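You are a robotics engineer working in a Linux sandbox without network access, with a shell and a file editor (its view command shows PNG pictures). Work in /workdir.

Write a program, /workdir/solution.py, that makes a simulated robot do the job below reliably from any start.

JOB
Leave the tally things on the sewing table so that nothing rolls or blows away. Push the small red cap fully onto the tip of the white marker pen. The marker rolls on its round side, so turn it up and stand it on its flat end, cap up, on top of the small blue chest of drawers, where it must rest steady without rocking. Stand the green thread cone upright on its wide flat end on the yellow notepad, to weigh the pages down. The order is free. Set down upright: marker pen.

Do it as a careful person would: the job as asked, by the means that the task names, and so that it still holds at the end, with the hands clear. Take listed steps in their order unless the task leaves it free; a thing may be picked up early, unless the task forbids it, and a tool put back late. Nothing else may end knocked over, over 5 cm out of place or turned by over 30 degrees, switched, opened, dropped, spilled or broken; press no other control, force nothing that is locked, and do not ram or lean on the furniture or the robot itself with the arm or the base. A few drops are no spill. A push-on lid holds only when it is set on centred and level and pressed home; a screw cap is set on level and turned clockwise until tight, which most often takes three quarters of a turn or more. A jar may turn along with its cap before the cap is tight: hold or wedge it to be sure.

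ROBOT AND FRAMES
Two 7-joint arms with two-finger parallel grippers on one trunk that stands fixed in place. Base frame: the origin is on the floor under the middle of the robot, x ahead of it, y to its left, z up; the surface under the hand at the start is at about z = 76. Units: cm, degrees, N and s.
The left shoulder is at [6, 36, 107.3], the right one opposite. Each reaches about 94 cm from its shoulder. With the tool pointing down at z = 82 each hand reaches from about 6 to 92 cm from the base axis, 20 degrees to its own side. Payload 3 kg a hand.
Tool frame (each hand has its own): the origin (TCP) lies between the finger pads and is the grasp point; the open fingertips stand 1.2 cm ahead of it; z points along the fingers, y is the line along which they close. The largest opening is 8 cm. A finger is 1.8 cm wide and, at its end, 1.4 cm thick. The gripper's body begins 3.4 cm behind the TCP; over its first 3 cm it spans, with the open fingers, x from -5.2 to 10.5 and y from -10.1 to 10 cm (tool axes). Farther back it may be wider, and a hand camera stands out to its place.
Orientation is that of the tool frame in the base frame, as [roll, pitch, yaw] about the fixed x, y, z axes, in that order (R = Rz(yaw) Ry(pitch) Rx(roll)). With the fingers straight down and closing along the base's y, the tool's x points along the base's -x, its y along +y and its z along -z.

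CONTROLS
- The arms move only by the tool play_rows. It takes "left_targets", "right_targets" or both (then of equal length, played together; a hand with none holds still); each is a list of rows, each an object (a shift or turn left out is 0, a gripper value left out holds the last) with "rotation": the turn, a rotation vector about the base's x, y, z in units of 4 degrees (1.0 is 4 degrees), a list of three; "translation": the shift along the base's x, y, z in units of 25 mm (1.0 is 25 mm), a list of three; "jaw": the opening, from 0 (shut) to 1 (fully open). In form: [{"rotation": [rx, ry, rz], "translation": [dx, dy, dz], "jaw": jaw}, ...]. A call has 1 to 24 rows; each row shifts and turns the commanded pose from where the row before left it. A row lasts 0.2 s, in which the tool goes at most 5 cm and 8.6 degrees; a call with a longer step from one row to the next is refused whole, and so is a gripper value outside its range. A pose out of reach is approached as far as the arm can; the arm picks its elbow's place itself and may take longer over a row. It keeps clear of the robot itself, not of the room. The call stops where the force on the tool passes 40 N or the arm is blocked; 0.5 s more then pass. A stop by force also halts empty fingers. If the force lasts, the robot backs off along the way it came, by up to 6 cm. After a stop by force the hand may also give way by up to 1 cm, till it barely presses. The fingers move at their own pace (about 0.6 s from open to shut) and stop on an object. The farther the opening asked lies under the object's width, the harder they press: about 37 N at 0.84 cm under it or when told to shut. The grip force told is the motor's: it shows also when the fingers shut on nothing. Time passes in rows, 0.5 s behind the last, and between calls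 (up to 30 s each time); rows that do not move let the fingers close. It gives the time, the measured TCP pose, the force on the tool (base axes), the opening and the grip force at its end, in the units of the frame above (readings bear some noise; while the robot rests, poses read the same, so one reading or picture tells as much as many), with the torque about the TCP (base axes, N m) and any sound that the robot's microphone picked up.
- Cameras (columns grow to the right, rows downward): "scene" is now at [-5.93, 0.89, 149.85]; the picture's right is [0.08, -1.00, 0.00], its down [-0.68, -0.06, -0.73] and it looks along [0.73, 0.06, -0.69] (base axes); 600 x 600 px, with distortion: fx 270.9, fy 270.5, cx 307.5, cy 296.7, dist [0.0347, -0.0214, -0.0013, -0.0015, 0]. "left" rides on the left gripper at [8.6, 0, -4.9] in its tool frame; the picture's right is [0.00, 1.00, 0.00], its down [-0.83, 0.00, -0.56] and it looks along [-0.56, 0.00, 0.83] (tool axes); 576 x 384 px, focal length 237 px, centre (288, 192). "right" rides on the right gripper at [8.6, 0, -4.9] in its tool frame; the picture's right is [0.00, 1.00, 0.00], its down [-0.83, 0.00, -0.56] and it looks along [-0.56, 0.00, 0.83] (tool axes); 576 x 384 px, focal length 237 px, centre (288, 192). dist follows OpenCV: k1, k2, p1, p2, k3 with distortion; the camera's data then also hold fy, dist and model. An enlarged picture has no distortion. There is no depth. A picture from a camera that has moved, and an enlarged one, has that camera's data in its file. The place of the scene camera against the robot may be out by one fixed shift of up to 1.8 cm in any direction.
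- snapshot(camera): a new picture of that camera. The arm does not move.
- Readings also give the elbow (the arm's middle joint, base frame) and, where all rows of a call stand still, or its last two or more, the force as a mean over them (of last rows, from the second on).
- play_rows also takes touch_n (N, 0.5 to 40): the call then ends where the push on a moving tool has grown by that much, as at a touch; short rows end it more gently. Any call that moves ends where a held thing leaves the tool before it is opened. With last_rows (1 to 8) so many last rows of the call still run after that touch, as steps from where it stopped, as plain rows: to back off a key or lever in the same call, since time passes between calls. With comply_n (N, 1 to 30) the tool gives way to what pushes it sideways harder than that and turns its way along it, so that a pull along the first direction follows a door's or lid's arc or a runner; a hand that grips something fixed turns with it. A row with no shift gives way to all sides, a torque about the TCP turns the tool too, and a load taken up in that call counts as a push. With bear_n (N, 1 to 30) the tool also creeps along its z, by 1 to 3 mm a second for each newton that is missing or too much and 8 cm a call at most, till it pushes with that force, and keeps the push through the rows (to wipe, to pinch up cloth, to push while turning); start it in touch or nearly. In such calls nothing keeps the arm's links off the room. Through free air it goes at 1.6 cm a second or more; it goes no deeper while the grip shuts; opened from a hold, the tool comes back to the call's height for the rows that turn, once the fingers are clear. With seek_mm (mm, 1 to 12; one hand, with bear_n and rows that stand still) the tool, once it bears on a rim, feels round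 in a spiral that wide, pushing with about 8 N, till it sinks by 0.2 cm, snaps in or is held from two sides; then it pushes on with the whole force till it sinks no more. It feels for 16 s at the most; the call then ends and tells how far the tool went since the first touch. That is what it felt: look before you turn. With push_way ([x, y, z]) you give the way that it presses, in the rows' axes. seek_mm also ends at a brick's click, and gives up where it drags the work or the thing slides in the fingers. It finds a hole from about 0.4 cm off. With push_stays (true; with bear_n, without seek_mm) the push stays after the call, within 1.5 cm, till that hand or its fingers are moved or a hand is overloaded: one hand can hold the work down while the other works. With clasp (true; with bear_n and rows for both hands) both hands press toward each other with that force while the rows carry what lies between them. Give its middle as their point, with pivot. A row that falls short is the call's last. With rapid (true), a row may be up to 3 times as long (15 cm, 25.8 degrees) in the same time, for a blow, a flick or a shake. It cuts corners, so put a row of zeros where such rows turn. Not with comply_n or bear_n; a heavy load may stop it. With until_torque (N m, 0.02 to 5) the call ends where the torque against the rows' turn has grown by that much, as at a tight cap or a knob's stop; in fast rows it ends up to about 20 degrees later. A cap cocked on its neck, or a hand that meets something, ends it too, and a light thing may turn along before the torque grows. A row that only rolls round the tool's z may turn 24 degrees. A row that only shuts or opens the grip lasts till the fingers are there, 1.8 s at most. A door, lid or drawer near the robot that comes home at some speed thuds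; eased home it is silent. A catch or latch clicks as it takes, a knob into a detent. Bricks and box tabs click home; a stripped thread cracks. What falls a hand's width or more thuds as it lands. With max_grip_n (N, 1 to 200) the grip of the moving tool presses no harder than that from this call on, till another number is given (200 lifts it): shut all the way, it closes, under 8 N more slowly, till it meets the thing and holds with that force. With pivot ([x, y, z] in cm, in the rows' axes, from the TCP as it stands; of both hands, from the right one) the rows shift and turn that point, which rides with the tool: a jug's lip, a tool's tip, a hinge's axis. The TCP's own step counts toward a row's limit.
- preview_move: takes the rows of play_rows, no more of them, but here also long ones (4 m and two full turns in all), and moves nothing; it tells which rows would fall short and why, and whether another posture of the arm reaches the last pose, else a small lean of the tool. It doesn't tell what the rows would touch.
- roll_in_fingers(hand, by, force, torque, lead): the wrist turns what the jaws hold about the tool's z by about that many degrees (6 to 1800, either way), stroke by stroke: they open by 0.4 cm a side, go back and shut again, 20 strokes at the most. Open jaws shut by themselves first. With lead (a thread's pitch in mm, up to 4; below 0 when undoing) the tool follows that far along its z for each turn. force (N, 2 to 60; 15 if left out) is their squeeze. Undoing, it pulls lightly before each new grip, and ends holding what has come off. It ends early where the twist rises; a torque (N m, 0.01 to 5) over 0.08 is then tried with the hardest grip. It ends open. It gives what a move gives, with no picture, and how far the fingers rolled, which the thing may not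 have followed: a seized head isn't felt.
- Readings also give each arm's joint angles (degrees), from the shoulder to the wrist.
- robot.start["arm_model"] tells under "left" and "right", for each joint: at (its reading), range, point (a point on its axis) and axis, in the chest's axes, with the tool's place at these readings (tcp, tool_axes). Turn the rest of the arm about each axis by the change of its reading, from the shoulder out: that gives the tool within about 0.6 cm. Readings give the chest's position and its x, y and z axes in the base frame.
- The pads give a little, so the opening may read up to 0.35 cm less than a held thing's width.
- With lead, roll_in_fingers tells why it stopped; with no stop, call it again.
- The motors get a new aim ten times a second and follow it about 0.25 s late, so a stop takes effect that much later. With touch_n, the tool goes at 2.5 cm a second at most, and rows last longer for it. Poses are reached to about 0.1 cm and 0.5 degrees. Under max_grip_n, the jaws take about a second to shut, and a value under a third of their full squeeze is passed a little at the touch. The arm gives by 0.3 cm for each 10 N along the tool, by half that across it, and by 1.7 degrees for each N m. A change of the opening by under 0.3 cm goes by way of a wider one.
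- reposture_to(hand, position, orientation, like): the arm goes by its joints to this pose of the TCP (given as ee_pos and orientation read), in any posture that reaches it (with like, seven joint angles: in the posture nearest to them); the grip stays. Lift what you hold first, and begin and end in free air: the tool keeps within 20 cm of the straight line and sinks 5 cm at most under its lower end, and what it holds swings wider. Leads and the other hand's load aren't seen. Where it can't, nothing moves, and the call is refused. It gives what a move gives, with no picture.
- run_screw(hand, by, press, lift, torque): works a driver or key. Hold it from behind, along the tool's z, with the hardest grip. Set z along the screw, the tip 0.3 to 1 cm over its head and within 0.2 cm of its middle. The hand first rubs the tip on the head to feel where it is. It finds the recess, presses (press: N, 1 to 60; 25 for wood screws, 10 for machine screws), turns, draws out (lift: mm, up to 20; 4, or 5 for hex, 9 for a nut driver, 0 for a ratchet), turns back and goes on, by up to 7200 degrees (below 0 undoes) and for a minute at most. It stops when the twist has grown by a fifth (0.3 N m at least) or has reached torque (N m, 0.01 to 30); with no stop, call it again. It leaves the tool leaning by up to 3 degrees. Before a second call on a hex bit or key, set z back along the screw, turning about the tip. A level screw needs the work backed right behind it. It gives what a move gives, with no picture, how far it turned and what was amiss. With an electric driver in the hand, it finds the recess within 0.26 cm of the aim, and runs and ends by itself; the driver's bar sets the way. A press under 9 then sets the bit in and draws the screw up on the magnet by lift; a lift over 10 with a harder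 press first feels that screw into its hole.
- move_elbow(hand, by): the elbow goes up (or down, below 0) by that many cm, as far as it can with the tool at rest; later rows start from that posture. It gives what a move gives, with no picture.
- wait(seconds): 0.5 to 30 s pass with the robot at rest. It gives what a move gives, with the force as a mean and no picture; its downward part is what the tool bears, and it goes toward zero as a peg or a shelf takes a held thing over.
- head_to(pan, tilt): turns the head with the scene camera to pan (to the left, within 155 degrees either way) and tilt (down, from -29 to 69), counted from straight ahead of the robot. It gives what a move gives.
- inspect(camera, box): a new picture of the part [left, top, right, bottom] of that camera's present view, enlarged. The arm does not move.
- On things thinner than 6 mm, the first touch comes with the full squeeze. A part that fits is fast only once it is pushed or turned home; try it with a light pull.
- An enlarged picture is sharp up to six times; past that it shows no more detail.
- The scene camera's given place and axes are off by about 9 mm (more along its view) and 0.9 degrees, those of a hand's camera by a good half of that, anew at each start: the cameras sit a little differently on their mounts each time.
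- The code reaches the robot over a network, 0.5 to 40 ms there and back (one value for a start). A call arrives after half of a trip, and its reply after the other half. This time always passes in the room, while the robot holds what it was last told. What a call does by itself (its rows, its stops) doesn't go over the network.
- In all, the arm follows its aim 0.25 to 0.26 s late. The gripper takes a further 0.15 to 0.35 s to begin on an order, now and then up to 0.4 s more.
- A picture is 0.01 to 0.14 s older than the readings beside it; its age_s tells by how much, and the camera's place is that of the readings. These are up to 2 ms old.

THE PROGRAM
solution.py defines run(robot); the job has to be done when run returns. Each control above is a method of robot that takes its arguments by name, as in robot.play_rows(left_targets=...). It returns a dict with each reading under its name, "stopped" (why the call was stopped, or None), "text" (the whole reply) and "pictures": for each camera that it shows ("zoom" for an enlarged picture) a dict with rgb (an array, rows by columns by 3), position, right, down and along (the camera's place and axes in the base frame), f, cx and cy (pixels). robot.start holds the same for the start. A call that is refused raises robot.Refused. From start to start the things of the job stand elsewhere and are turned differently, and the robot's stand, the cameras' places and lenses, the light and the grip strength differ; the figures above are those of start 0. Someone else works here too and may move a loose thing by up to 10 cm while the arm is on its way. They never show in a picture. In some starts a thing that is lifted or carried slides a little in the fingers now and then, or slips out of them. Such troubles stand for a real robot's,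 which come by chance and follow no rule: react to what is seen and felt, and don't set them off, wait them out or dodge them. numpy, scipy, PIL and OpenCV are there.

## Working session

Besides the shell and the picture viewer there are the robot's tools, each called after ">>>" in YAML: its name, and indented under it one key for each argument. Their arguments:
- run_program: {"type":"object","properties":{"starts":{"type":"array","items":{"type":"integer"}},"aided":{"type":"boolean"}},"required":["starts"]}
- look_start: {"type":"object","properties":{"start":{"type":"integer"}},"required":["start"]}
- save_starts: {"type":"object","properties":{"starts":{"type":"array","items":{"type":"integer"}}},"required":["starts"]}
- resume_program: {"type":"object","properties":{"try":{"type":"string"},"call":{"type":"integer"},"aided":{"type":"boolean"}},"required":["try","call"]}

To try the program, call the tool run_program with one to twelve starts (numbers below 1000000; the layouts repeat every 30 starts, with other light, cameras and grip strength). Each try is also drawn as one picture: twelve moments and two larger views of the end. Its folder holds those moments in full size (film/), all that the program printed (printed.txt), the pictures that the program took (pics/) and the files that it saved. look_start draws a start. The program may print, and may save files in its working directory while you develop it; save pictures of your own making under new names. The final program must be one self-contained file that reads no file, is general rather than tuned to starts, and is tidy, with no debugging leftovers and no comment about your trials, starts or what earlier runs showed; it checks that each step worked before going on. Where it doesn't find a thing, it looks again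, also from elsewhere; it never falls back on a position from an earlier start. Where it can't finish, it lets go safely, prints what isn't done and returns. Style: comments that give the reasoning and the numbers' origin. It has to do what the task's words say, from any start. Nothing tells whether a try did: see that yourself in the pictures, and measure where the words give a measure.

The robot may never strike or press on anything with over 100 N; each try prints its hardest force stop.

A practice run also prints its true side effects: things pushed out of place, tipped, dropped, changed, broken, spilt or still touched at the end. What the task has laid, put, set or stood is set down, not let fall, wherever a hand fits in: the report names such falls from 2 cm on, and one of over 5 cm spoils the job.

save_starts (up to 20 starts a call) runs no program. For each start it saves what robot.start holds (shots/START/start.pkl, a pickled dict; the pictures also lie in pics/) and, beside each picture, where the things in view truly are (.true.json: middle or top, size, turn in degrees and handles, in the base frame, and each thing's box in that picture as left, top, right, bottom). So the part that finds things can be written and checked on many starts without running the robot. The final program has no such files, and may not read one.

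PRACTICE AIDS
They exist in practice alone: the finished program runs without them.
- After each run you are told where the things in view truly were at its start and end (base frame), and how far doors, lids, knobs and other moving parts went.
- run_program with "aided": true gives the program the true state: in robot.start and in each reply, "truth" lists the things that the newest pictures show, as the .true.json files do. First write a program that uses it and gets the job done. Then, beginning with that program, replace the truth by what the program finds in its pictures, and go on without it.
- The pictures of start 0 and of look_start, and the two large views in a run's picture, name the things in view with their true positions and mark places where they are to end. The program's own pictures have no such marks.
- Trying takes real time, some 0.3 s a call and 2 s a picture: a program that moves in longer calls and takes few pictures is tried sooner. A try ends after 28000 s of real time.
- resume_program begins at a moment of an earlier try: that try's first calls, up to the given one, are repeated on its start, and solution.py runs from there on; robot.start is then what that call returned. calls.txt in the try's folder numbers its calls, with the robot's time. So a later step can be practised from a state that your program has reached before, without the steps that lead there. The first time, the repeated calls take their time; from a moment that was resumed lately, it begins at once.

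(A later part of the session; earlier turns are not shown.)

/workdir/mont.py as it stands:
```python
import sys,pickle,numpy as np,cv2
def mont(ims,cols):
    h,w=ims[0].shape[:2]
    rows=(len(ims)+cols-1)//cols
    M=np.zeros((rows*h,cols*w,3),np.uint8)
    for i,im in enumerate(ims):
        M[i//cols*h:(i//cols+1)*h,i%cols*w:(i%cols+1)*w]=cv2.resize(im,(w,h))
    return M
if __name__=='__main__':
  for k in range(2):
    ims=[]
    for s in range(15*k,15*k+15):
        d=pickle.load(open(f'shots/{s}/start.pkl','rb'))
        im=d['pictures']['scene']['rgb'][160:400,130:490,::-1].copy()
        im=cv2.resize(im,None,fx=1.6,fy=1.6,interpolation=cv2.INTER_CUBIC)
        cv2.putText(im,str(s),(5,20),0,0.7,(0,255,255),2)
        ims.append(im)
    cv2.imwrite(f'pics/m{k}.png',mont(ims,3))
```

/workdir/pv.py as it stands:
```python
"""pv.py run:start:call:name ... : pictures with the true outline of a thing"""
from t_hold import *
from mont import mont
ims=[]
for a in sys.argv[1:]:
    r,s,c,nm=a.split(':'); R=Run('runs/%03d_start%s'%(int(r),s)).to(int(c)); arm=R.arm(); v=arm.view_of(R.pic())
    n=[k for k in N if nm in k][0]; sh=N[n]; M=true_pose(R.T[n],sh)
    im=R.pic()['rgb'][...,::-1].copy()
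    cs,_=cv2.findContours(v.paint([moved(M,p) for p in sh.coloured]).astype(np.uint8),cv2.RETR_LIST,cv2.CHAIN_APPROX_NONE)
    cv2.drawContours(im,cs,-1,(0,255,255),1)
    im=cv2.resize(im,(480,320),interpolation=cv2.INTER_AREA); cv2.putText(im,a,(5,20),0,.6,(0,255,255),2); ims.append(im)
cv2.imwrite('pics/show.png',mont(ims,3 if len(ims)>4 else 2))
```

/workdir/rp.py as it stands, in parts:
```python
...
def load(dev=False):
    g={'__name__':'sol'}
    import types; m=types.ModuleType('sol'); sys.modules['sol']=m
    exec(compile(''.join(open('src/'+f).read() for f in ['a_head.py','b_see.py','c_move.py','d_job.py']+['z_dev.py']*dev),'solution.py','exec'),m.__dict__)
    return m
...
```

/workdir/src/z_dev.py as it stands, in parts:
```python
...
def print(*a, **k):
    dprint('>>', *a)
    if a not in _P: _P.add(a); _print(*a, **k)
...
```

```bash
cd /workdir; cat src/b_see.py
```

```text
# ------------------------------------------------------------------------------------ seeing

# The hand camera on the tool as built: columns are the picture's right, down and line of view.
CAMERA_MOUNT = np.array([[0, -0.8265, -0.563, 8.6], [1, 0, 0, 0], [0, -0.563, 0.8265, -4.9], [0, 0, 0, 1]])
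# Corners of the dark face that a finger pad turns to the camera; y counts from the gripping face.
PAD_FACE = np.array([[0.94, 0.89, 1.02], [0.7, 0.02, 1.18], [0.94, 0, -0.52], [1.0, 0.91, -0.55]])
FINGER_PARTS = [block((-1.0, 1.0), (-0.03, 1.45), (-1.0, 1.25)),
                np.vstack([block((-1.0, 1.05), (0, 1.5), (-0.6,)), block((-1.1, 1.1), (0.2, 3.0), (-3.6,))])]
HAND_FRONT = block((-2.2, 2.2), (-10, 10), (-4.4, -3.4))      # shows at the foot of the picture


def finger_points(points, opening):
    """The same points on both fingers, in the tool frame."""
    return [(points + (0, opening / 2, 0)) * (1, side, 1) for side in (1, -1)]


def calibrate_mount(picture, opening):
    """Find where a hand camera really sits (up to 1.3 cm off) from the two pads in its picture."""
    grey = np.log(cv2.GaussianBlur(picture["rgb"].astype(np.float32).mean(2), (0, 0), 0.8) + 8)
    slopes = [cv2.Sobel(grey, cv2.CV_32F, 1 - k, k) / 8 for k in (0, 1)]

    def pixels(seen):
        return seen[..., :2] / seen[..., 2:] * picture["f"] + (picture["cx"], picture["cy"])

    points, normals = [], []
    for face in finger_points(PAD_FACE, opening):
        corners = pixels(local(CAMERA_MOUNT, face))
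        for i in range(4):
            normal = (corners[i] - corners[i - 1])[::-1] * (1, -1)
            normal *= np.sign(normal @ (corners[i] - corners.mean(0))) / np.linalg.norm(normal)
            points.append(np.linspace(face[i - 1], face[i], 12)[1:-1])
            normals.append(np.tile(normal, (10, 1)))
    points, normals = local(CAMERA_MOUNT, np.vstack(points)), np.vstack(normals)

    def contrast(seen):
        # The face is darker than all around it; tanh keeps one strong edge from deciding alone.
        at = np.moveaxis(pixels(seen)[..., ::-1] - 0.5, -1, 0)
        rise = sum(map_coordinates(slopes[k], at, order=1) * normals[:, k] for k in (0, 1))
        return np.tanh(rise / 0.12).mean(-1)

    across = np.arange(-1.2, 1.21, 0.06)
    shifts = np.stack(np.meshgrid(across, across, np.arange(-1.68, 1.7, 0.12)), -1).reshape(-1, 3)
    first = np.r_[shifts[contrast(points - shifts[:, None]).argmax()], 0]
    simplex = first + np.vstack([np.zeros(4), np.diag([0.05, 0.05, 0.05, 0.5])])
    result = minimize(lambda x: -contrast(local(pose(x[:3], "Z", x[3]), points)), first, method="Nelder-Mead",
                      options={"initial_simplex": simplex, "xatol": 2e-3, "fatol": 1e-4})
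    return CAMERA_MOUNT @ pose(result.x[:3], "Z", result.x[3])


def white_gains(picture):
    """Gains that take out a camera's colour cast: most of what is bright here is grey or white."""
    pixels = picture["rgb"][::4, ::4].reshape(-1, 3).astype(np.float32)
    top, low = pixels.max(1), pixels.min(1)
    grey = pixels[(top < 245) & (low > 70) & (low > 0.7 * top)]
    return np.median(grey[:, 1:2] / grey, 0) if len(grey) > 50 else np.ones(3, np.float32)


class View:
    """A picture with its camera's pose, and the fingers and held thing that stand in its way."""

    def __init__(self, picture, camera, gains, hand=(), load=None):
        self.camera, self.hand, self.load = camera, list(hand), load or {}
        self.f, self.centre = picture["f"], np.array([picture["cx"], picture["cy"]])
        rgb = picture["rgb"]
        if picture.get("dist") is not None:
            lens = np.array([[self.f, 0, self.centre[0]], [0, self.f, self.centre[1]], [0, 0, 1]])
            rgb = cv2.undistort(rgb, lens, np.array(picture["dist"], float))
        self.image = cv2.GaussianBlur(rgb.astype(np.float32) * gains, (0, 0), 0.8).astype(np.float32)
        self.size = np.array(rgb.shape[1::-1])
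        self.masks = {}

    def project(self, points):
        seen = local(self.camera, points)
        return seen[..., :2] / np.maximum(seen[..., 2:], 0.5) * self.f + self.centre

    def depth(self, point):
        return local(self.camera, point)[..., 2]

    def hit(self, pixels, height):
        """Where the rays through pixels meet a level plane (far away, if they never do)."""
        flat = (np.asarray(pixels, float) - self.centre) / self.f
        rays = np.concatenate([flat, np.ones_like(flat[..., :1])], -1) @ self.camera[:3, :3].T
        return self.camera[:3, 3] + rays * (height - self.camera[2, 3]) / np.minimum(rays[..., 2:], -1e-3)

    def paint(self, parts):
        canvas = np.zeros(self.size[::-1], np.uint8)
        for part in parts:
            if self.depth(part).max() > 1:
                hull = cv2.convexHull(np.clip(self.project(part) - 0.5, -2e4, 2e4).astype(np.float32))
                cv2.fillConvexPoly(canvas, np.round(hull * 16).astype(np.int32), 1, shift=4)
        return canvas > 0

    def mask(self, colour):
        """Pixels of a colour. Shares of the brightness are used, so that shade does not matter."""
        if colour not in self.masks:
            r, g, b = np.moveaxis(self.image, -1, 0)
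            if colour == "red":
                strength = r - np.maximum(g, b)
                gate = strength > np.maximum(0.25 * r, 12)
            elif colour == "green":
                strength = g - np.maximum(r, b)
                gate = strength > 0.13 * g + 1.8       # under the hand the cone is all but black
            elif colour == "yellow":
                strength = np.minimum(r, g) - b
                gate = (strength > 0.14 * g) & (g > 0.88 * r) & (g > 70)
            else:   # slate: its green lies half way from red to blue, that of the blue crate near red
                strength = b - r
                gate = (strength > 8 + 0.035 * b) & (g - r > 0.3 * strength) & (g - r < 0.75 * strength)
            # A blurred edge lies where the colour has fallen to half of what it is just inside.
            inside = cv2.dilate(np.where(gate, strength, 0), np.ones((5, 5)))
            self.masks[colour] = (inside > 0) & (strength > 0.5 * inside)
        return self.masks[colour]

    def outside(self, parts, pixels):
        """Signed distance in pixels from the joint outline of convex parts."""
        distances = []
        for part in parts:
            hull = cv2.convexHull(self.project(part).astype(np.float32))[:, 0].astype(float)
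            normals = (np.roll(hull, -1, 0) - hull)[:, ::-1] * (1, -1)
            normals /= np.maximum(np.linalg.norm(normals, axis=1, keepdims=True), 1e-9)
            distances.append((pixels @ normals.T - (normals * hull).sum(1)).max(1))
        return np.min(distances, 0)


# What other things may do to a pixel, as bits: show the same colour there, or stand in front.
ALIKE, HIDDEN = 1, 2


def outline(mask, cover):
    """Points (column, row, veiled) on the edge of a mask, leaving out those of other things of its colour.

    A veiled point may be where something in front begins: the thing reaches at least that far.
    """
    alike, hidden = (cv2.dilate(cover & bit, np.ones((5, 5))) > 0 for bit in (ALIKE, HIDDEN))
    rows, columns = np.nonzero((mask[1:] != mask[:-1]) & ~alike[1:])
    level = np.c_[columns + 0.5, rows + 1.0, hidden[rows, columns]]
    rows, columns = np.nonzero((mask[:, 1:] != mask[:, :-1]) & ~alike[:, 1:])
    return np.vstack([level, np.c_[columns + 1.0, rows + 0.5, hidden[rows, columns]]])


def fit(view, shape, points, pose_of, first, spread, slack=0.5):
    """Move a model until its outline runs through the points; returns its pose.

    pose_of turns parameters into a pose, and spread is how far each is expected from first.
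    The tolerance narrows from slack times the thing's width, so that edges of other things drop
    out. Points inside the outline count less, as glare and unknown things in front make such edges.
    """
    def distances(x):
        matrix = pose_of(x)
        beyond = view.outside([moved(matrix, part) for part in shape.coloured], points[:, :2])
        for part in [*shape.glossy, *shape.plain]:      # the colour also ends where these begin
            rim = -view.outside([moved(matrix, part)], points[:, :2])
            beyond = np.where(np.abs(rim) < np.abs(beyond), rim, beyond)
        return np.where(points[:, 2], np.maximum(beyond, 0), beyond)

    x, spread = np.array(first, float), np.array(spread, float)
    width = np.ptp(view.project(moved(pose_of(x), np.vstack(shape.coloured))), axis=0).min()
    points = points[::len(points) // 200 + 1]
    for tolerance in np.geomspace(max(slack * width, 3), max(0.015 * width, 1.5), 12) if len(points) >= 10 else ():
        now = distances(x)
        slopes = np.array([distances(x + step) - now for step in np.diag(spread * 0.004)]).T / 0.004
        # Neighbouring points err together, so all of them count as some 60 separate ones.
        weights = np.where(now < 0, 0.6, 1) / (1 + (now / tolerance) ** 2) ** 2 * 60 / len(points) / tolerance ** 2
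        stiffness = slopes.T @ (weights[:, None] * slopes) + np.eye(len(x))
        x -= spread * np.linalg.solve(stiffness, slopes.T @ (weights * now) + (x - first) / spread)
    return pose_of(x)


def misfit(view, shape, matrix, cover, spill_counts=True):
    """Share of a thing's area, at this pose, on which picture and model disagree; infinite if unseen.

    They disagree where the colour leaves gaps in the model, and where it spills over its outline.
    """
    parts = [moved(matrix, part) for part in shape.coloured]
    if view.depth(parts[0]).min() < 1:
        return np.inf
    camera, heights = local(matrix, view.camera[:3, 3])[2], shape.coloured[0][:, 2]
    in_front = [part for part in shape.plain
                if (camera < heights.min() if part[:, 2].mean() < heights.min() else camera > heights.max())]
    drawn, mask = view.paint(parts), view.mask(shape.colour)
    model = drawn & (cover & HIDDEN == 0) & ~view.paint([moved(matrix, part) for part in in_front])
    whole = cv2.contourArea(cv2.convexHull(view.project(parts[0]).astype(np.float32)))
    if model.sum() < max(0.3 * whole, 8):
        return np.inf
    labels = cv2.connectedComponents(mask.astype(np.uint8))[1]
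    spill = np.isin(labels, np.unique(labels[model & mask])) & ~drawn & (cover & ALIKE == 0)
    gaps = model & ~mask
    # Glare leaves holes in the colour, and so do the chest's grey drawer fronts.
    excused = (0.5 * gaps.sum() if shape is CHEST else
               0.9 * (gaps & view.paint([moved(matrix, face) for face in shape.glossy])).sum())
    # What is half hidden is easier to match wrongly.
    doubt = 0.2 * max(1 - (model & (cover == 0)).sum() / whole, 0)
    return (spill_counts * spill.sum() + gaps.sum() - excused) / model.sum() + doubt


def best(results):
    """The (misfit, pose) with the least misfit."""
    return min(results, key=lambda result: result[0], default=(np.inf, None))


def find_table(views):
    """The pose of the middle of the table's front edge, from its bright rim against the floor."""
    points, inward, weights = [], [], []
    for view in views:
        grey = cv2.GaussianBlur(view.image.min(2), (0, 0), 1.0)
        level = (np.log(grey + 10) * 45).astype(np.uint8)
        rows, columns = np.nonzero(cv2.Canny(level, 40, 70) & (cv2.dilate(grey, np.ones((7, 7))) > 95))
        along = np.c_[cv2.Sobel(grey, cv2.CV_32F, 0, 1)[rows, columns], -cv2.Sobel(grey, cv2.CV_32F, 1, 0)[rows, columns]]
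        pixels = np.c_[columns, rows] + 0.5
        at = view.hit(pixels, TABLE_Z)[:, :2]
        along = view.hit(pixels + along / (np.hypot(*along.T)[:, None] + 1e-6), TABLE_Z)[:, :2] - at
        near = np.hypot(*at.T) < 140
        points.append(at[near])
        inward.append((along[:, ::-1] * (1, -1) / (np.hypot(*along.T)[:, None] + 1e-9))[near])
        # The scene camera's place is known three times worse than that of a hand's.
        weights.append(np.full(near.sum(), 1.0 if view.hand else 0.3))
    points, inward, weights = np.vstack(points), np.vstack(inward), np.concatenate(weights)

    def vote(offsets, chosen, low, high):
        edges = np.arange(low, high, 0.5)
        votes = np.convolve(np.histogram(offsets[chosen], edges, weights=weights[chosen])[0], [1, 2, 2, 2, 1], "same") / 2
        return votes.max(), edges[votes.argmax()] + 0.25

    results = []
    for yaw in np.arange(-120, 120, 0.5):
        axes = pose((0, 0, 0), "Z", yaw)[:2, :2]
        (x, y), (to_x, to_y) = (points @ axes).T, (inward @ axes).T
        front_votes, front = vote(x, to_x > 0.97, 25, 85)
        side_votes, middle = vote(y + np.sign(to_y) * TABLE_HALF_WIDTH, (np.abs(to_y) > 0.97) & (x > front), -30, 30)
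        results.append((np.sqrt(front_votes * side_votes), yaw, front, middle))
    votes, yaw, front, middle = max(results)
    # Both a front and a side edge must have shown over some 40 pixels.
    return pose((0, 0, TABLE_Z), "Z", yaw) @ pose((front, middle, 0)) if votes > 40 else None


def stands(matrix):
    return matrix[2, 2] > 0.9


class Scene:
    """What is known of the table and of where the loose things are."""

    def __init__(self, table):
        self.table = table
        self.things = {}
        self.last_seen = {}     # where a thing that has gone from sight may still be

    def forget(self, shape):
        self.last_seen[shape] = self.things.pop(shape)

    def remove(self, shape):
        """Take a thing off the table's plan; returns the pose it had."""
        self.last_seen.pop(shape, None)
        return self.things.pop(shape)

    def from_edge(self, points):
        """How far in from the nearest edge of the table points lie."""
        x, y, _ = np.moveaxis(local(self.table, points), -1, 0)
        return np.minimum(x, TABLE_HALF_WIDTH - np.abs(y))

    def on_table(self, point):
        """Whether a point lies in the part of the table that is searched, give or take 3 cm."""
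        return self.from_edge(point) > -3 and local(self.table, point)[0] < WORK_DEPTH

    def over(self, base, point, margin=0.0):
        """Whether a point lies over the chest or the pad, that far in from its edge."""
        return base in self.things and bool(
            (np.abs(local(self.things[base], point)[:2]) < np.array(base.prisms[0].half[:2]) - margin).all())

    def bases(self, point):
        """Those of chest and pad that lie under a point."""
        return [base for base in (CHEST, PAD) if self.over(base, point) and point[2] > TABLE_Z + base.height - 0.5]

    def floor(self, point):
        """Height of the surface that something at this point rests on."""
        return TABLE_Z + max((base.height for base in self.bases(point)), default=0)

    def obstacles(self, skip=()):
        things = {**self.last_seen, **self.things}
        return [(self.table, FITTINGS)] + [(matrix, shape.prisms) for shape, matrix in things.items() if shape not in skip]

    def lookalikes(self, shape):
        """Corner points of the things outside the job that have this thing's colour."""
        parts = [moved(self.table, prism.corners()) for prism in RED_FITTINGS]
        parts += [moved(self.things[PAD], end) for end in BINDING if PAD in self.things]
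        return parts if shape.colour == "red" else []

    def cover(self, view, shape, point):
        """What the known things do to each pixel, for a thing at this point."""
        solids = [moved(self.table, prism.corners()) for prism in FITTINGS]
        alike = self.lookalikes(shape)
        # The camera looks in between the fingers, so they hide nothing of a slim thing that they hold.
        hiding = view.hand[:1] if shape in view.load and shape is not CONE else list(view.hand)
        for other, matrix in {**self.things, **view.load}.items():
            if other not in (shape, PAD) and not self.over(other, point):
                (hiding if other in view.load else solids).extend(other.parts(matrix))
                if other.colour == shape.colour:
                    alike += [surroundings(part, matrix, 0.2) for part in other.coloured]
        eye = view.camera[:3, 3]
        hiding += [solid for solid in solids if shape not in view.load and
                   (shape is PAD or np.hypot(*(solid.mean(0) - eye)[:2]) < np.hypot(*(point - eye)[:2]))]
        return (ALIKE * view.paint(alike) + HIDDEN * view.paint(hiding)).astype(np.uint8)

    def agreement(self, view, shape):
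        """The misfit of a thing at the place where it is thought to be, and the part of it due to gaps."""
        if shape not in self.things:
            return np.inf, np.inf
        matrix = self.things[shape]
        cover = self.cover(view, shape, moved(matrix, shape.middle))
        return misfit(view, shape, matrix, cover), misfit(view, shape, matrix, cover, spill_counts=False)

    def patches(self, view, shape):
        """Where patches of the right colour and size lie, as (point, height of the surface under it)."""
        held = [part for other, matrix in view.load.items() for part in other.parts(matrix)]
        mask = view.mask(shape.colour) & ~view.paint(held + self.lookalikes(shape))
        _, _, stats, centres = cv2.connectedComponentsWithStats(mask.astype(np.uint8))
        size = np.ptp(shape.coloured[0], axis=0)
        broadside = size.prod() / size.min()
        rises = [shape.middle[2]] + ([shape.lying[0]] if shape.lying else [])
        found = []
        for area, centre in zip(stats[1:, cv2.CC_STAT_AREA], centres[1:] + 0.5):
            for floor in (TABLE_Z, TABLE_Z + PAD.height, TABLE_Z + CHEST.height) if shape.lying else (TABLE_Z,):
                points = [view.hit(centre, floor + rise) for rise in rises]
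                # Seen end on or half hidden it is much smaller, and the chest shows up to three faces.
                points = [point for point in points if self.on_table(point)
                          and (not shape.lying or self.floor(point) == floor)
                          and area >= 8 and 0.12 < area * (view.depth(point) / view.f) ** 2 / broadside < 2.5]
                found += [(point, floor) for point in points[:1]]
        return found

    def match(self, view, shape, point, floor):
        """The best (misfit, pose) for a thing that rests on the floor given and shows at this point."""
        cover = self.cover(view, shape, point)
        reach = 1.3 * np.ptp(shape.coloured[0], axis=0).max() * view.f / view.depth(point)
        points = outline(view.mask(shape.colour), cover)
        points = points[np.linalg.norm(points[:, :2] - view.project(point), axis=1) < reach]
        # A guess is (lying, heading, spin, slack, handicap).
        guesses = [(False, 0, spin, 0.5, 0.01) for spin in shape.spins]
        guesses += [(True, heading, spin, 0.5, 0.01) for heading in range(0, 360, 60) for spin in shape.spins if shape.lying]
        if shape in self.things:
            # The known pose wins a tie: a clip before or behind the cap does not show in its outline.
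            known = self.things[shape]
            if stands(known):
                guesses.append((False, 0, heading_of(known[:3, 0]), 0.15, 0))
            else:
                guesses.append((True, heading_of(known[:3, 2]), heading_of(known[2, :2] * (-1, 1)), 0.15, 0))
        results = []
        for lying, heading, spin, slack, handicap in guesses if len(points) >= 10 else ():
            rise, lean = shape.lying if lying else (0, 0)
            height = floor + rise + shape.middle[2] * np.cos(np.radians(lean))
            at = view.hit(view.project(point), height)

            def pose_of(x):
                return pose((x[0], x[1], height), "ZYZ", x[2], lean, x[3]) @ pose(-shape.middle)

            if height < view.camera[2, 3] - 1:
                matrix = fit(view, shape, points, pose_of, (*at[:2], heading, spin), (5, 5, 40 if lying else 1e-3, 40), slack)
                if self.on_table(moved(matrix, shape.middle)):
                    # From afar a thing can look the same lying and standing; standing is the safer guess.
                    results.append((misfit(view, shape, matrix, cover) + handicap + lying * 0.002 * view.depth(at), matrix))
        return best(results)

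    def match_held(self, view, shape, tool, hold):
        """The best (misfit, hold) for a thing in the fingers that was last seen at this hold.

        Flat pads let a thing slide down along them and turn about the line of the grip, but hardly
        otherwise. Such a slip is believed only where it explains the picture clearly better.
        """
        cover = self.cover(view, shape, moved(tool @ hold, shape.middle))
        points = outline(view.mask(shape.colour), cover)
        down = -UP @ tool[:3, :3] * (1, 0, 1)

        def result(slide, turn, spread, slack):
            def pose_of(x):
                return tool @ pose(x[:3], "YXZ", *x[3:6]) @ hold @ pose((0, 0, 0), "Z", x[6])

            first = (*(slide * down), turn, 0, 0, 0)
            near = view.outside([surroundings(np.vstack(shape.coloured), pose_of(first), 1.0)], points[:, :2]) < 0
            matrix = fit(view, shape, points[near], pose_of, first, spread, slack)
            return misfit(view, shape, matrix, cover), np.linalg.inv(tool) @ matrix

        error, kept = result(0, 0, (0.15, 0.1, 0.15, 0.7, 0.5, 0.5, 15), 0.15)
        slips = [result(slide, turn, (1, 0.1, 1, 15, 0.5, 0.5, 15), 0.4)
                 for slide in (0, 1, 2.5) for turn in (0, -20, 20) if error > 0.04]
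        slips += [result(0, 0, (0.6, 0.1, 0.6, 0.7, 0.5, 0.5, 15), 0.3)]
        return best([(error, kept)] + [(1.2 * more + 0.03, slipped) for more, slipped in slips])
```

```bash
cd /workdir; cat src/z_dev.py src/x_drop.py; cat t_drop.py; cat lg.sh; cat t_plan.py
```

```text
# ======================= DEV HOOKS
import pickle, time, traceback
np.set_printoptions(precision=2, suppress=True, linewidth=200)
_N = {PEN: 'marker pen', CAP: 'marker cap', CHEST: 'small parts chest', CONE: 'green thread cone', PAD: 'tally pad', CAPPED: 'marker pen'}
_LOG = []; _T = {}; _S = {'depth': 0, 'n': 0, 'link': None}
_F = []; _print = print
def dprint(*a): _F.append(' '.join(map(str, a)))
_P = set()
def print(*a, **k):
    dprint('>>', *a)
    if a not in _P: _P.add(a); _print(*a, **k)
_H = {}
def _slips(n, name, r):
    for arm in _S.get('arms', []):
        if not arm.load or name != 'play_rows' or arm.opening > 7:
            if not arm.load: _H.pop(arm.name, None)
            continue
        t = _T.get(_N[arm.load])
        if not t or t.get('when') != r.get('time'): continue
        now = (arm.load, local(arm.pose, t['centre']))
        old = _H.get(arm.name)
        if old and old[0] is now[0] and np.linalg.norm(old[1] - now[1]) > 0.3:
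            dprint(f"      #{n} SLIP {arm.load.name} by {now[1] - old[1]} z {t['centre']} tilt {t['tilt']} open {arm.opening} F {arm.reading('grip_force')} t={r['time']}")
        _H[arm.name] = now
def _moves(n, r):
    for t in r.get('truth') or []:
        old = _T.get(t['name'])
        held = [_N[a.load] for a in _S.get('arms', []) if a.load] + ['marker cap'] * any(a.load is CAPPED for a in _S.get('arms', []))
        if old and t['name'] in _N.values() and t['name'] not in held and np.linalg.norm(np.subtract(old['centre'], t['centre'])) > 1:
            dprint(f"      #{n} MOVED {t['name']} {old['centre']} {old.get('yaw')} -> {t['centre']} {t.get('yaw')} tilt {t.get('tilt')} t={r.get('time')}")
_init = Job.__init__
def _jinit(self, robot): _init(self, robot); _S['arms'] = self.arms
Job.__init__ = _jinit
_call = Link.call
def _tcall(self, name, **k):
    r = _call(self, name, **k); _S['n'] += 1; _S['link'] = self
    _moves(_S['n'], r)
    for t in r.get('truth') or []: _T[t['name']] = dict(t, when=r.get('time'))
    _slips(_S['n'], name, r)
    _LOG.append((name, k, r))
    if r.get('stopped') or 'heard' in r['text'] or 'out of reach' in r['text']:
        dprint('      #%d' % _S['n'], 'STOP', r.get('stopped'), [l for l in r['text'].split('\n') if 'heard' in l or 'out of reach' in l])
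    return r
Link.call = _tcall
def _err(shape, M):
    t = _T.get(_N[shape])
    if M is None or t is None: return 'n/a'
    c = moved(M, UP * (6.1 if shape is CAPPED else shape.height / 2) + (np.array([.17, 0, 0]) if shape is CAP else 0))
    return f"err {c - t['centre']} tilt {np.degrees(np.arccos(np.clip(M[2,2],-1,1))):.1f}/{t['tilt']} at {t['centre']}"
def _wrap(cls, name, after=None):
    f = getattr(cls, name)
    def g(self, *a, **k):
        t0 = time.process_time(); _S['depth'] += 1
        try: r = f(self, *a, **k)
        finally: _S['depth'] -= 1
        dprint('  ' * _S['depth'] + f"#{_S['n']} {name} {time.process_time() - t0:.1f}s", after(self, r, *a, **k) if after else '')
        return r
    setattr(cls, name, g)
def _hold(arm):
    H = arm.hold; a = H[:3, 2]; s = -H[:3, 3] @ a
    return f"along {s:.2f} off {moved(H, UP * s)} ang {np.degrees(np.arctan2(a[0], -a[2])):.1f} {np.degrees(np.arcsin(a[1])):.1f} clipy {H[1,0]:.2f} open {arm.opening}"
_wrap(Job, 'look', lambda s, r, arm, view=None: arm.name + ' ' + ' | '.join(f"{sh.name[:5]} {_err(sh, M).split(' tilt')[0]}{'' if stands(M) else 'L'}" for sh, M in s.scene.things.items()))
_wrap(Job, 'focus', lambda s, r, arm, shape, p=None: f"{shape.name} {r} {_err(shape, s.scene.things.get(shape))}")
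_wrap(Job, 'check_hold', lambda s, r, arm, p=None: f"{arm.load.name} {_hold(arm)} {_err(arm.load, arm.pose @ arm.hold)}")
_wrap(Job, 'plan', lambda s, r, arm, shape, st: f"{arm.name} {shape.name} {[tuple(np.round(g[[3,5]]).astype(int).tolist()) for g in r]}")
_wrap(Job, 'slip_on', lambda s, r, arm: f"{r} pen {_T.get('marker pen',{}).get('centre')} {_T.get('marker pen',{}).get('tilt')} cap {_T.get('marker cap',{}).get('centre')}")
_wrap(Arm, 'travel', lambda s, r, *a: f"{s.name} #{r} {s.aim} q {np.round(s.reading('joint angles')).astype(int)} t={s.link.readings['time']}")
for _n in ('take', 'set_down', 'press_home', 'peer', 'recover', 'give_up_load'): _wrap(Job, _n)
_run = run
def run(robot):
    for t in robot.start.get('truth') or []: _T[t['name']] = t
    try: _run(robot)
    except Exception: traceback.print_exc(file=__import__('sys').stdout)
    finally:
        pickle.dump((robot.start, _LOG), open('log.pkl', 'wb')); open('dev.txt', 'w').write('\n'.join(_F) + '\n')
        _print('\n'.join([l.strip()[:110] for l in _F if 'SLIP' in l or 'MOVED' in l][:4]))

# fault injection: lose the capped marker once, at some stage of its way
_call2 = Link.call
_I = {'k': 0, 'done': False}
def _icall(self, name, **k):
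    r = _call2(self, name, **k)
    for arm in _S.get('arms', []):
        if arm.load is CAPPED and name == 'play_rows' and not _I['done']:
            _I['k'] += 1
            want = 2 + int(abs(self.robot.start['left_ee_pos'][0]) * 100) % 7
            if _I['k'] >= want:
                _I['done'] = True
                dprint('INJECT at', _I['k'], arm.aim); _print('INJECT at', _I['k'], arm.aim)
                _call2(self, 'play_rows', **{arm.name + '_targets': [{'jaw': 0.3}, {}]})
                r = _call2(self, 'play_rows', **{arm.name + '_targets': [{'jaw': 0}, {}]})
    return r
Link.call = _icall
"""feasibility of picking up dropped things"""
from t_plan import *
import collections
seed=int(sys.argv[1]); rng=np.random.default_rng(seed); out=collections.defaultdict(list)
def lay(j,sh,a,b,spread):
    sc=j.scene
    while True:
        p=a+(b-a)*rng.uniform()+np.r_[rng.normal(0,spread,2),0]; p[2]=95; fl=sc.floor(p)
        M=pose((p[0],p[1],fl+sh.lying[0]),'ZYZ',rng.uniform(0,360),sh.lying[1],rng.uniform(0,360))@pose(-UP*sh.height/2)
        pts=moved(M,np.outer(np.linspace(0,sh.height,7),UP))
        if not all(sc.from_edge(q)>1 for q in pts[2:5]): continue
        if min(pr.distance(local(X,pts)).min() for X,prs in sc.obstacles(skip=(sh,PAD)) for pr in prs)<sh.lying[0]-.05: continue
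        if fl>80 and not sc.over(CHEST,p,1.5): continue
        return M
for s in range(seed,30,2):
  for kind in sys.argv[2:]:
    j=setup(s); th=j.scene.things; c0=th[CAP][:3,3]; mid=moved(th[PEN],PEN.middle); spot=j.free_spots(PEN,mid)[0][0]
    if kind=='pen': sh=PEN; th[PEN]=lay(j,PEN,moved(th[PEN],UP*6),spot,4); st=lambda:[(j.free_spots(PEN,mid),0)]
    if kind=='cap': sh=CAP; th[PEN]=pose(spot); th[CAP]=lay(j,CAP,c0,spot,4); st=lambda:[([(j.neck_top(),0)],0)]
    if kind=='capped': sh=CAPPED; del th[PEN],th[CAP]; th[CAPPED]=lay(j,CAPPED,spot,th[CHEST][:3,3],5); st=lambda:[(j.spots_on(CHEST),0)]
    if kind=='cone': sh=CONE; th[CONE]=lay(j,CONE,th[CONE][:3,3],th[PAD][:3,3],4); st=lambda:[(j.spots_on(PAD),0)]
    p=moved(th[sh],sh.middle)
    full=any(len(j.plan(a,sh,st())) for a in j.nearest_arms(p))
    bare=full or any(len(j.plan(a,sh,[])) for a in j.nearest_arms(p))
    gap=CHEST.prisms[0].distance(local(th[CHEST],moved(th[sh],UP*sh.height/2)))
    out[kind].append('ok' if full else f"{s}:{'stage' if bare else 'GRIP'}({gap:.0f},z{p[2]:.0f})")
for k,v in out.items(): print(k,' '.join(v))
#!/bin/bash
# lg.sh RUN START : condensed log
f=$(ls -d runs/$(printf %03d $1)_start$2)
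( [ -f $f/dev.txt ] && cat $f/dev.txt || cat $f/printed.txt ) | grep -v 'binding strip' | grep -v '^  File\|^    [a-z~^]\|^ *[~^]' | sed 's/the force on the tool changed by as much as was asked; the commanded pose now lies on the row.s line, as far along as the tool got/TOUCH/; s/ err//g; s/  */ /g; s/ 0\. \]/]/g' | cut -c1-${3:-200}
"""Planner test with true poses and a kinematic stand-in for the robot."""
from rp import *
import json,time
np.set_printoptions(precision=0,suppress=True,linewidth=200)
m=load(); globals().update({k:v for k,v in m.__dict__.items() if not k.startswith('__')})
N={'marker pen':PEN,'marker cap':CAP,'small parts chest':CHEST,'green thread cone':CONE,'tally pad':PAD}
class Rb:
    Refused=KeyError
def setup(s):
    d=pickle.load(open(f'shots/{s}/start.pkl','rb')); r=Rb(); r.start=d; j=Job(r)
    th={}
    for c in('left','right','scene'):
        for t in json.load(open(f'shots/{s}/pics/000_{c}.true.json'))['things']: th[t['name']]=t
    yaw=45 if s==14 else 0
    T=pose(np.array(th['marker cap']['centre'])*[1,1,0]+[0,0,76],'Z',yaw)@pose((-6,-19.8,0))
    j.scene=Scene(T)
    for a,o in zip(j.arms,j.arms[::-1]): a.scene,a.other=j.scene,o
    for n,sh in N.items():
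        t=th[n]; M=(pose(t['centre'],'ZY',t['yaw']+90,90) if sh is PEN else pose(t['centre'],'Z',t['yaw']+90*(sh is CAP)))@pose(-UP*sh.height/2)
        if sh is CAP: M=M@pose((-.2,0,0))
        j.scene.things[sh]=M
    return j
OUT=[]
def play(self,stances,opening=None,cm=3.,degrees=7.,**o):
    steps=subdivide(np.vstack([self.aim,stances]),2,6)
    if self.load and len(stances)==4 and np.linalg.norm((steps[-1]-self.aim)[:2])>5 and self.load is not CONE: OUT.append('~'+'/'.join('%.0f,%.0f'%(self.scene.from_edge(p[:3]),p[2]-76) for p in np.array(stances)[[0,1,3]]))
    q,miss,_=self.chain.follow(self.reading('joint angles')[None],steps[None])
    self.aim=steps[-1]; T=tool_pose(self.aim); R=self.link.readings
    R[self.name+'_joint angles']=q[0,-1]; R[self.name+'_ee_pos']=T[:3,3]; R[self.name+'_orientation']=Rotation.from_matrix(T[:3,:3]).as_euler('xyz',degrees=True)
    if opening is not None: R[self.name+'_opening']=opening
    if miss.max()>.5: OUT.append('MISS%.1f'%miss.max())
    if o.get('touch_n')==2:
        self.aim=shifted(self.aim,UP*1.2); R[self.name+'_ee_pos']=self.aim[:3]; return 'touch'
def grip(self,o,**k): self.link.readings[self.name+'_opening']=o or self.width
Job.survey=lambda s:None
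Arm.play=play; Arm.grip=grip
Job.look=lambda *a:None; Job.check_hold=lambda *a:None; Job.press_home=lambda s,arm:arm.go([shifted(arm.aim,-UP*1.5)]) or True; Arm.close_up=lambda *a:None
def focus(self,arm,shape,p=None): arm.width=GRIPS[shape].width; return True
Job.focus=focus
_t=Arm.travel
def travel(self,goals,opening=None):
    a=self.aim; p=None
    i=_t(self,goals,opening)
    c=self.cost(self.aim[None,None].repeat(2,1),self.reading('joint angles'),self.opening,self.scene.obstacles(),self.load and (self.load,self.hold))[0][0]
    if np.abs(a-self.aim)[:2].max()>1 or abs(a[2]-self.aim[2])<.1: OUT.append(f"{self.name[0]}{'#%d'%i if i else ''}{self.aim[[0,1,3,5]].round().astype(int).tolist()}c{c:.0f}".replace(' ',''))
    return i
Arm.travel=travel
if __name__=='__main__':
  for s in map(int,sys.argv[1:]) if len(sys.argv)>1 else range(30):
    j=setup(s); OUT.clear(); t0=time.time()
    try:
        OUT.append(str(j.run()))
    except Trouble as e: OUT.append('TROUBLE '+str(e))
    print(s,' '.join(OUT),'%.0fs'%(time.time()-t0),flush=True)
```

```bash
cd /workdir; ./lg.sh 25 38 230 | head -60; cat tr.py; ls runs/025_start38 runs/025_start38/film
```

```text
#3 look 4.7s left chest [0.13 0.09] | cap [0.2 0.04 0.05] | marke [0.01 0.01]L
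#3 look 0.9s right chest [0.13 0.09] | cap [0.2 0.04 0.05] | marke [0.01 0.01]L | green [0.07 0.07] | notep [0.27 0.97]
 #3 plan 2.4s right green cone [(-45, 45), (-30, 45), (-60, 45), (-60, 60), (-45, 60), (-75, 45)]
 #4 travel 0.2s right #0 [ 62.27 -25.93 91. -45. 0. 45. ] q [-1 34 1 95 30 86 34] t=15.5
 #5 look 0.6s right chest [0.13 0.09] | cap [0.2 0.04 0.05] | marke [0.01 0.01]L | green [0.07 0.07] | notep [0.27 0.97]
 #6 focus 0.4s green cone True [-0.03 -0.04] tilt 0.0/0 at [58.7, -22.5, 82.0]
 #6 plan 2.6s right green cone [(-45, 45), (-60, 45), (-60, 60), (-30, 45), (-75, 60), (-75, 45)]
 #7 travel 0.0s right #0 [ 62.17 -26.04 90.15 -45. 0. 45. ] q [-1 35 1 95 30 86 33] t=20.3
 #8 focus 0.4s green cone True [ 0.07 -0.] tilt 0.0/0 at [58.7, -22.5, 82.0]
 #10 focus 0.4s green cone True [-0.06 0.05] tilt 0.0/0 at [58.7, -22.5, 82.0]
 #14 check_hold 0.8s green cone along 9.36 off [-0.11 0.1 -0.11] ang 45.0 0.3 clipy 0.75 open 5.03 [ 0.02 0.07 -0.06] tilt 0.3/1 at [58.8, -22.4, 85.8]
#14 take 7.9s 
 #19 SLIP green cone by [-2.34 -0.43 2.93] z [76.7, -20.6, 83.4] tilt 19 open 1.28 F 35.5 t=36.9
>> Setback: the green cone is no longer in the fingers.
 #21 SLIP green cone by [-0.34 0.33 0.61] z [77.4, -20.4, 83.4] tilt 24 open 0.0 F 25.6 t=38.9
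 #21 STOP stopped in row 2 (right hand): TOUCH []
 #22 MOVED green thread cone [77.4, -20.4, 83.4] 123.0 -> [83.7, -19.1, 79.4] 100.0 tilt 95 t=41.2
 #24 look 0.5s right chest [0.13 0.09] | cap [0.2 0.04 0.05] | marke [0.01 0.01]L | notep [0.27 0.97] | green [0.8 0.06 0.24]L
 #24 give_up_load 0.6s 
#24 recover 0.6s 
 #24 plan 0.2s right green cone []
 #24 plan 0.1s left green cone []
 #25 travel 0.3s right #0 [ 72.77 -22.87 103. 25. -0.] q [ 9 25 3 90 -2 65 -13] t=49.1
 #26 look 0.8s right chest [0.13 0.09] | cap [0.2 0.04 0.05] | marke [0.01 0.01]L | notep [0.27 0.97]
 #26 peer 1.1s 
 #28 travel 0.0s right #0 [ 76.53 -21.54 103. 25. 0.] q [ 9 33 3 77 -2 70 -12] t=51.3
 #29 look 0.7s right chest [0.13 0.09] | cap [0.2 0.04 0.05] | marke [0.01 0.01]L | notep [0.27 0.97]
 #29 peer 0.8s 
 #30 travel 0.1s left #0 [ 64.6 21.75 103. 0. 0. 15. ] q [ 9 20 4 95 2 80 13] t=53.5
 #31 look 0.3s left chest [0.13 0.09] | cap [0.2 0.04 0.05] | marke [0.01 0.01]L | notep [0.27 0.97]
 #31 peer 0.4s 
 #32 travel 0.1s right #0 [ 64.6 -24.25 103. 0. 0. 15. ] q [10 20 0 96 3 79 10] t=56.0
 #33 look 0.8s right chest [0.13 0.09] | cap [0.2 0.04 0.05] | marke [0.01 0.01]L | notep [0.27 0.97]
 #33 peer 1.0s 
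 #34 travel 0.1s left #0 [ 74.99 21.75 103. 0. 0.] q [ 9 30 3 82 -2 68 12] t=58.2
 #35 look 0.8s left chest [0.13 0.09] | cap [0.2 0.04 0.05] | marke [0.01 0.01]L | notep [0.27 0.97] | green [0.29 0.34 0.24]L
 #35 peer 0.9s 
 #35 plan 0.2s right green cone []
 #35 plan 0.2s left green cone []
>> Setback: no hand can take the green cone where it has to go.
#35 recover 0.0s 
 #35 plan 0.2s right green cone []
 #35 plan 0.2s left green cone []
 #36 travel 0.1s right #0 [ 72.49 -23.44 103. 25. 0.] q [ 8 24 3 91 -1 65 -13] t=61.7
 #37 look 0.7s right chest [0.13 0.09] | cap [0.2 0.04 0.05] | marke [0.01 0.01]L | notep [0.27 0.97]
 #37 peer 0.8s 
 #39 travel 0.1s right #0 [ 76.51 -21.56 103. 25. 0.] q [ 9 34 3 77 -2 70 -12] t=63.9
 #40 look 0.9s right chest [0.13 0.09] | cap [0.2 0.04 0.05] | marke [0.01 0.01]L | notep [0.27 0.97]
 #40 peer 1.0s 
 #41 travel 0.1s left #0 [ 64.6 21.75 103. 0. 0. 15. ] q [ 9 20 5 95 2 79 13] t=66.2
 #42 look 0.3s left chest [0.13 0.09] | cap [0.2 0.04 0.05] | marke [0.01 0.01]L | notep [0.27 0.97]
 #42 peer 0.5s 
 #43 travel 0.1s right #0 [ 64.6 -24.25 103. 0. 0. 15. ] q [10 20 0 96 3 79 10] t=68.7
 #44 look 0.9s right chest [0.13 0.09] | cap [0.2 0.04 0.05] | marke [0.01 0.01]L | notep [0.27 0.97]
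 #44 peer 1.0s 
 #45 travel 0.1s left #0 [ 74.99 21.75 103. 0. 0.] q [ 9 30 3 82 -2 68 12] t=71.0
 #46 look 0.8s left chest [0.13 0.09] | cap [0.2 0.04 0.05] | marke [0.01 0.01]L | notep [0.27 0.97] | green [0.47 0.1 0.24]L
 #46 peer 0.9s 
 #46 plan 0.2s right green cone []
 #46 plan 0.2s left green cone []
"""tr.py RUN START a b : readings and truth per call"""
import sys,pickle,numpy as np
np.set_printoptions(precision=2,suppress=True,linewidth=200)
st,log=pickle.load(open('runs/%03d_start%s/log.pkl'%(int(sys.argv[1]),sys.argv[2]),'rb'))
a,b=int(sys.argv[3]),int(sys.argv[4]); h=sys.argv[5]; names=sys.argv[6:]
for i in range(a,min(b,len(log))+1):
    n,k,r=log[i-1]
    if 'time' not in r: print(i,n,[(t['name'],t['centre'],t['tilt']) for nm in names for t in r.get('truth') or [] if nm in t['name']]); continue
    T={t['name']:t for t in r.get('truth') or []}
    rows=k.get(h+'_targets')
    print(i,n,len(rows) if rows else '',r['time'],r[h+'_ee_pos'],r[h+'_orientation'],'F',r[h+'_force'],'o',r[h+'_opening'],r[h+'_grip_force'],[l for l in r['text'].split('\n') if 'heard' in l or 'stopped' in l or 'left the' in l],[(x,t['centre'],t['tilt']) for nm in names for x,t in T.items() if nm in x])
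runs/025_start38:
calls.txt
dev.txt
film
film.png
log.pkl
pics
printed.txt
solution.py

runs/025_start38/film:
00_0s.png
01_24s.png
02_49s.png
03_62s.png
04_74s.png
05_87s.png
06_109s.png
07_139s.png
08_174s.png
09_208s.png
10_243s.png
11_281s.png
```

```bash
cd /workdir; python3 tr.py 25 38 12 24 right green; python3 - <<'E'
import pickle
st,log=pickle.load(open('runs/025_start38/log.pkl','rb'))
for i in (18,19,20,21): print(i,log[i-1][2]['text'][:600].replace('\n',' | '), '\n')
E
python3 pv.py 25:38:24:right 25:38:26:right 25:38:35:left 25:38:25:scene
```

```text
12 play_rows 3 28.3 [58.62, -22.3, 85.28] [179.9, -45.0, 134.9] F [-0.2, -0.3, 0.5] o 5.03 35.8 [] [('green thread cone', [58.8, -22.4, 82.0], 1)]
13 play_rows 4 29.6 [58.65, -22.29, 89.1] [180.0, -45.0, 134.9] F [0.0, 0.5, -1.0] o 5.03 35.2 [] [('green thread cone', [58.8, -22.4, 85.8], 1)]
14 inspect [('green thread cone', [58.8, -22.4, 85.8], 1)]
15 play_rows 3 32.0 [62.31, -21.95, 89.18] [180.0, -45.4, 126.7] F [-0.5, -0.2, -1.4] o 5.03 35.9 [] [('green thread cone', [62.4, -22.1, 85.9], 1)]
16 play_rows 3 33.1 [66.15, -21.8, 89.46] [179.6, -44.8, 118.3] F [-0.7, -0.1, -0.8] o 5.03 35.7 [] [('green thread cone', [66.3, -22.0, 86.2], 0)]
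17 play_rows 3 34.2 [69.77, -21.5, 89.75] [-180.0, -45.2, 109.6] F [-0.4, -0.9, -1.6] o 5.03 35.7 [] [('green thread cone', [69.9, -21.7, 86.5], 1)]
18 play_rows 3 35.3 [73.53, -21.02, 90.1] [179.8, -44.9, 101.3] F [0.8, 0.5, -1.5] o 5.03 35.8 [] [('green thread cone', [73.6, -21.2, 86.8], 0)]
19 play_rows 3 36.9 [77.09, -20.85, 90.43] [179.7, -45.3, 93.3] F [-1.3, 0.5, 2.7] o 1.28 35.5 [] [('green thread cone', [76.7, -20.6, 83.4], 19)]
20 play_rows 3 38.0 [77.09, -20.85, 90.43] [179.7, -45.3, 93.2] F [-1.1, 0.1, 3.1] o 1.27 35.7 [] [('green thread cone', [76.7, -20.6, 83.4], 19)]
21 play_rows 15 38.9 [77.37, -20.88, 91.1] [178.7, -45.4, 93.9] F [0.6, 0.4, 11.9] o 0.0 25.6 ["stopped in row 2 (right hand): the force on the tool changed by as much as was asked; the commanded pose now lies on the row's line, as far along as the tool got"] [('green thread cone', [77.4, -20.4, 83.4], 24)]
22 play_rows 3 41.2 [77.37, -20.88, 91.09] [178.5, -45.3, 94.0] F [-0.3, 0.2, 0.9] o 7.97 0.0 [] [('green thread cone', [83.7, -19.1, 79.4], 95)]
23 play_rows 8 43.3 [77.2, -20.78, 94.5] [179.4, -44.9, 93.4] F [0.8, 0.5, -0.3] o 7.97 0.1 [] [('green thread cone', [83.7, -19.1, 79.4], 95)]
24 snapshot [('green thread cone', [83.7, -19.1, 79.4], 95)]
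18 time: 35.3 | left_ee_pos: [63.53, 25.14, 109.69] | left_orientation: [-180.0, 0.0, 180.0] | left_force: [0.3, 0.5, 0.3] | left_wrist_torque: [0.02, 0.0, -0.01] | left_opening: 7.99 | left_grip_force: 0.1 | left_joint angles: [7.5, 5.5, 3.3, 107.8, -0.4, 66.8, 10.9] | left_elbow: [16.87, 33.77, 137.96] | right_ee_pos: [73.53, -21.02, 90.1] | right_orientation: [179.8, -44.9, 101.3] | right_force: [0.8, 0.5, -1.5] | right_wrist_torque: [0.03, -0.02, 0.0] | right_opening: 5.03 | right_grip_force: 35.8 | right_joint angles: [0.8, 41.8, 2.2, 86.3, 46.9, 68.7, 56.7] | right_elbow: [33.21, -35.26, 125.37] | right joints allow a turn  

19 time: 36.9 | left_ee_pos: [63.53, 25.14, 109.7] | left_orientation: [-180.0, 0.0, 180.0] | left_force: [0.5, -0.1, 0.2] | left_wrist_torque: [-0.01, -0.02, 0.02] | left_opening: 7.99 | left_grip_force: 0.1 | left_joint angles: [7.5, 5.5, 3.3, 107.8, -0.3, 66.8, 10.9] | left_elbow: [16.87, 33.77, 137.96] | right_ee_pos: [77.09, -20.85, 90.43] | right_orientation: [179.7, -45.3, 93.3] | right_force: [-1.3, 0.5, 2.7] | right_wrist_torque: [0.0, 0.18, -0.02] | right_opening: 1.28 | right_grip_force: 35.5 | right_joint angles: [1.1, 44.8, 2.1, 81.5, 49.9, 64.9, 62.6] | right_elbow: [34.28, -35.14, 123.87] | right joints allow a tur 

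20 time: 38.0 | left_ee_pos: [63.53, 25.14, 109.7] | left_orientation: [-180.0, 0.0, 180.0] | left_force: [0.5, 0.2, 0.5] | left_mean force: [0.05, -0.17, -0.26] | left_wrist_torque: [-0.04, 0.01, 0.01] | left_opening: 7.99 | left_grip_force: 0.0 | left_joint angles: [7.5, 5.5, 3.3, 107.8, -0.3, 66.8, 10.9] | left_elbow: [16.87, 33.77, 137.96] | right_ee_pos: [77.09, -20.85, 90.43] | right_orientation: [179.7, -45.3, 93.2] | right_force: [-1.1, 0.1, 3.1] | right_mean force: [-1.05, 0.19, 3.38] | right_wrist_torque: [0.01, 0.14, -0.02] | right_opening: 1.27 | right_grip_force: 35.7 | right_joint angles: [1.1, 44.8, 2.1, 81.5, 49.9 

21 time: 38.9 | left_ee_pos: [63.54, 25.13, 109.7] | left_orientation: [-180.0, 0.0, 179.9] | left_force: [0.0, -0.3, -0.5] | left_wrist_torque: [0.02, 0.01, -0.01] | left_opening: 7.99 | left_grip_force: 0.0 | left_joint angles: [7.5, 5.5, 3.3, 107.8, -0.3, 66.7, 10.9] | left_elbow: [16.87, 33.77, 137.96] | right_ee_pos: [77.37, -20.88, 91.1] | right_orientation: [178.7, -45.4, 93.9] | right_force: [0.6, 0.4, 11.9] | right_wrist_torque: [0.01, -0.1, 0.04] | right_opening: 0.0 | right_grip_force: 25.6 | right_joint angles: [1.0, 44.4, 2.2, 81.3, 50.0, 64.9, 62.5] | right_elbow: [33.62, -34.84, 124.22] | right joints allow a turn  
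Traceback (most recent call last):
  File "/workdir/pv.py", line 7, in <module>
    n=[k for k in N if nm in k][0]; sh=N[n]; M=true_pose(R.T[n],sh)
      ~~~~~~~~~~~~~~~~~~~~~~~~~^^^
IndexError: list index out of range
```

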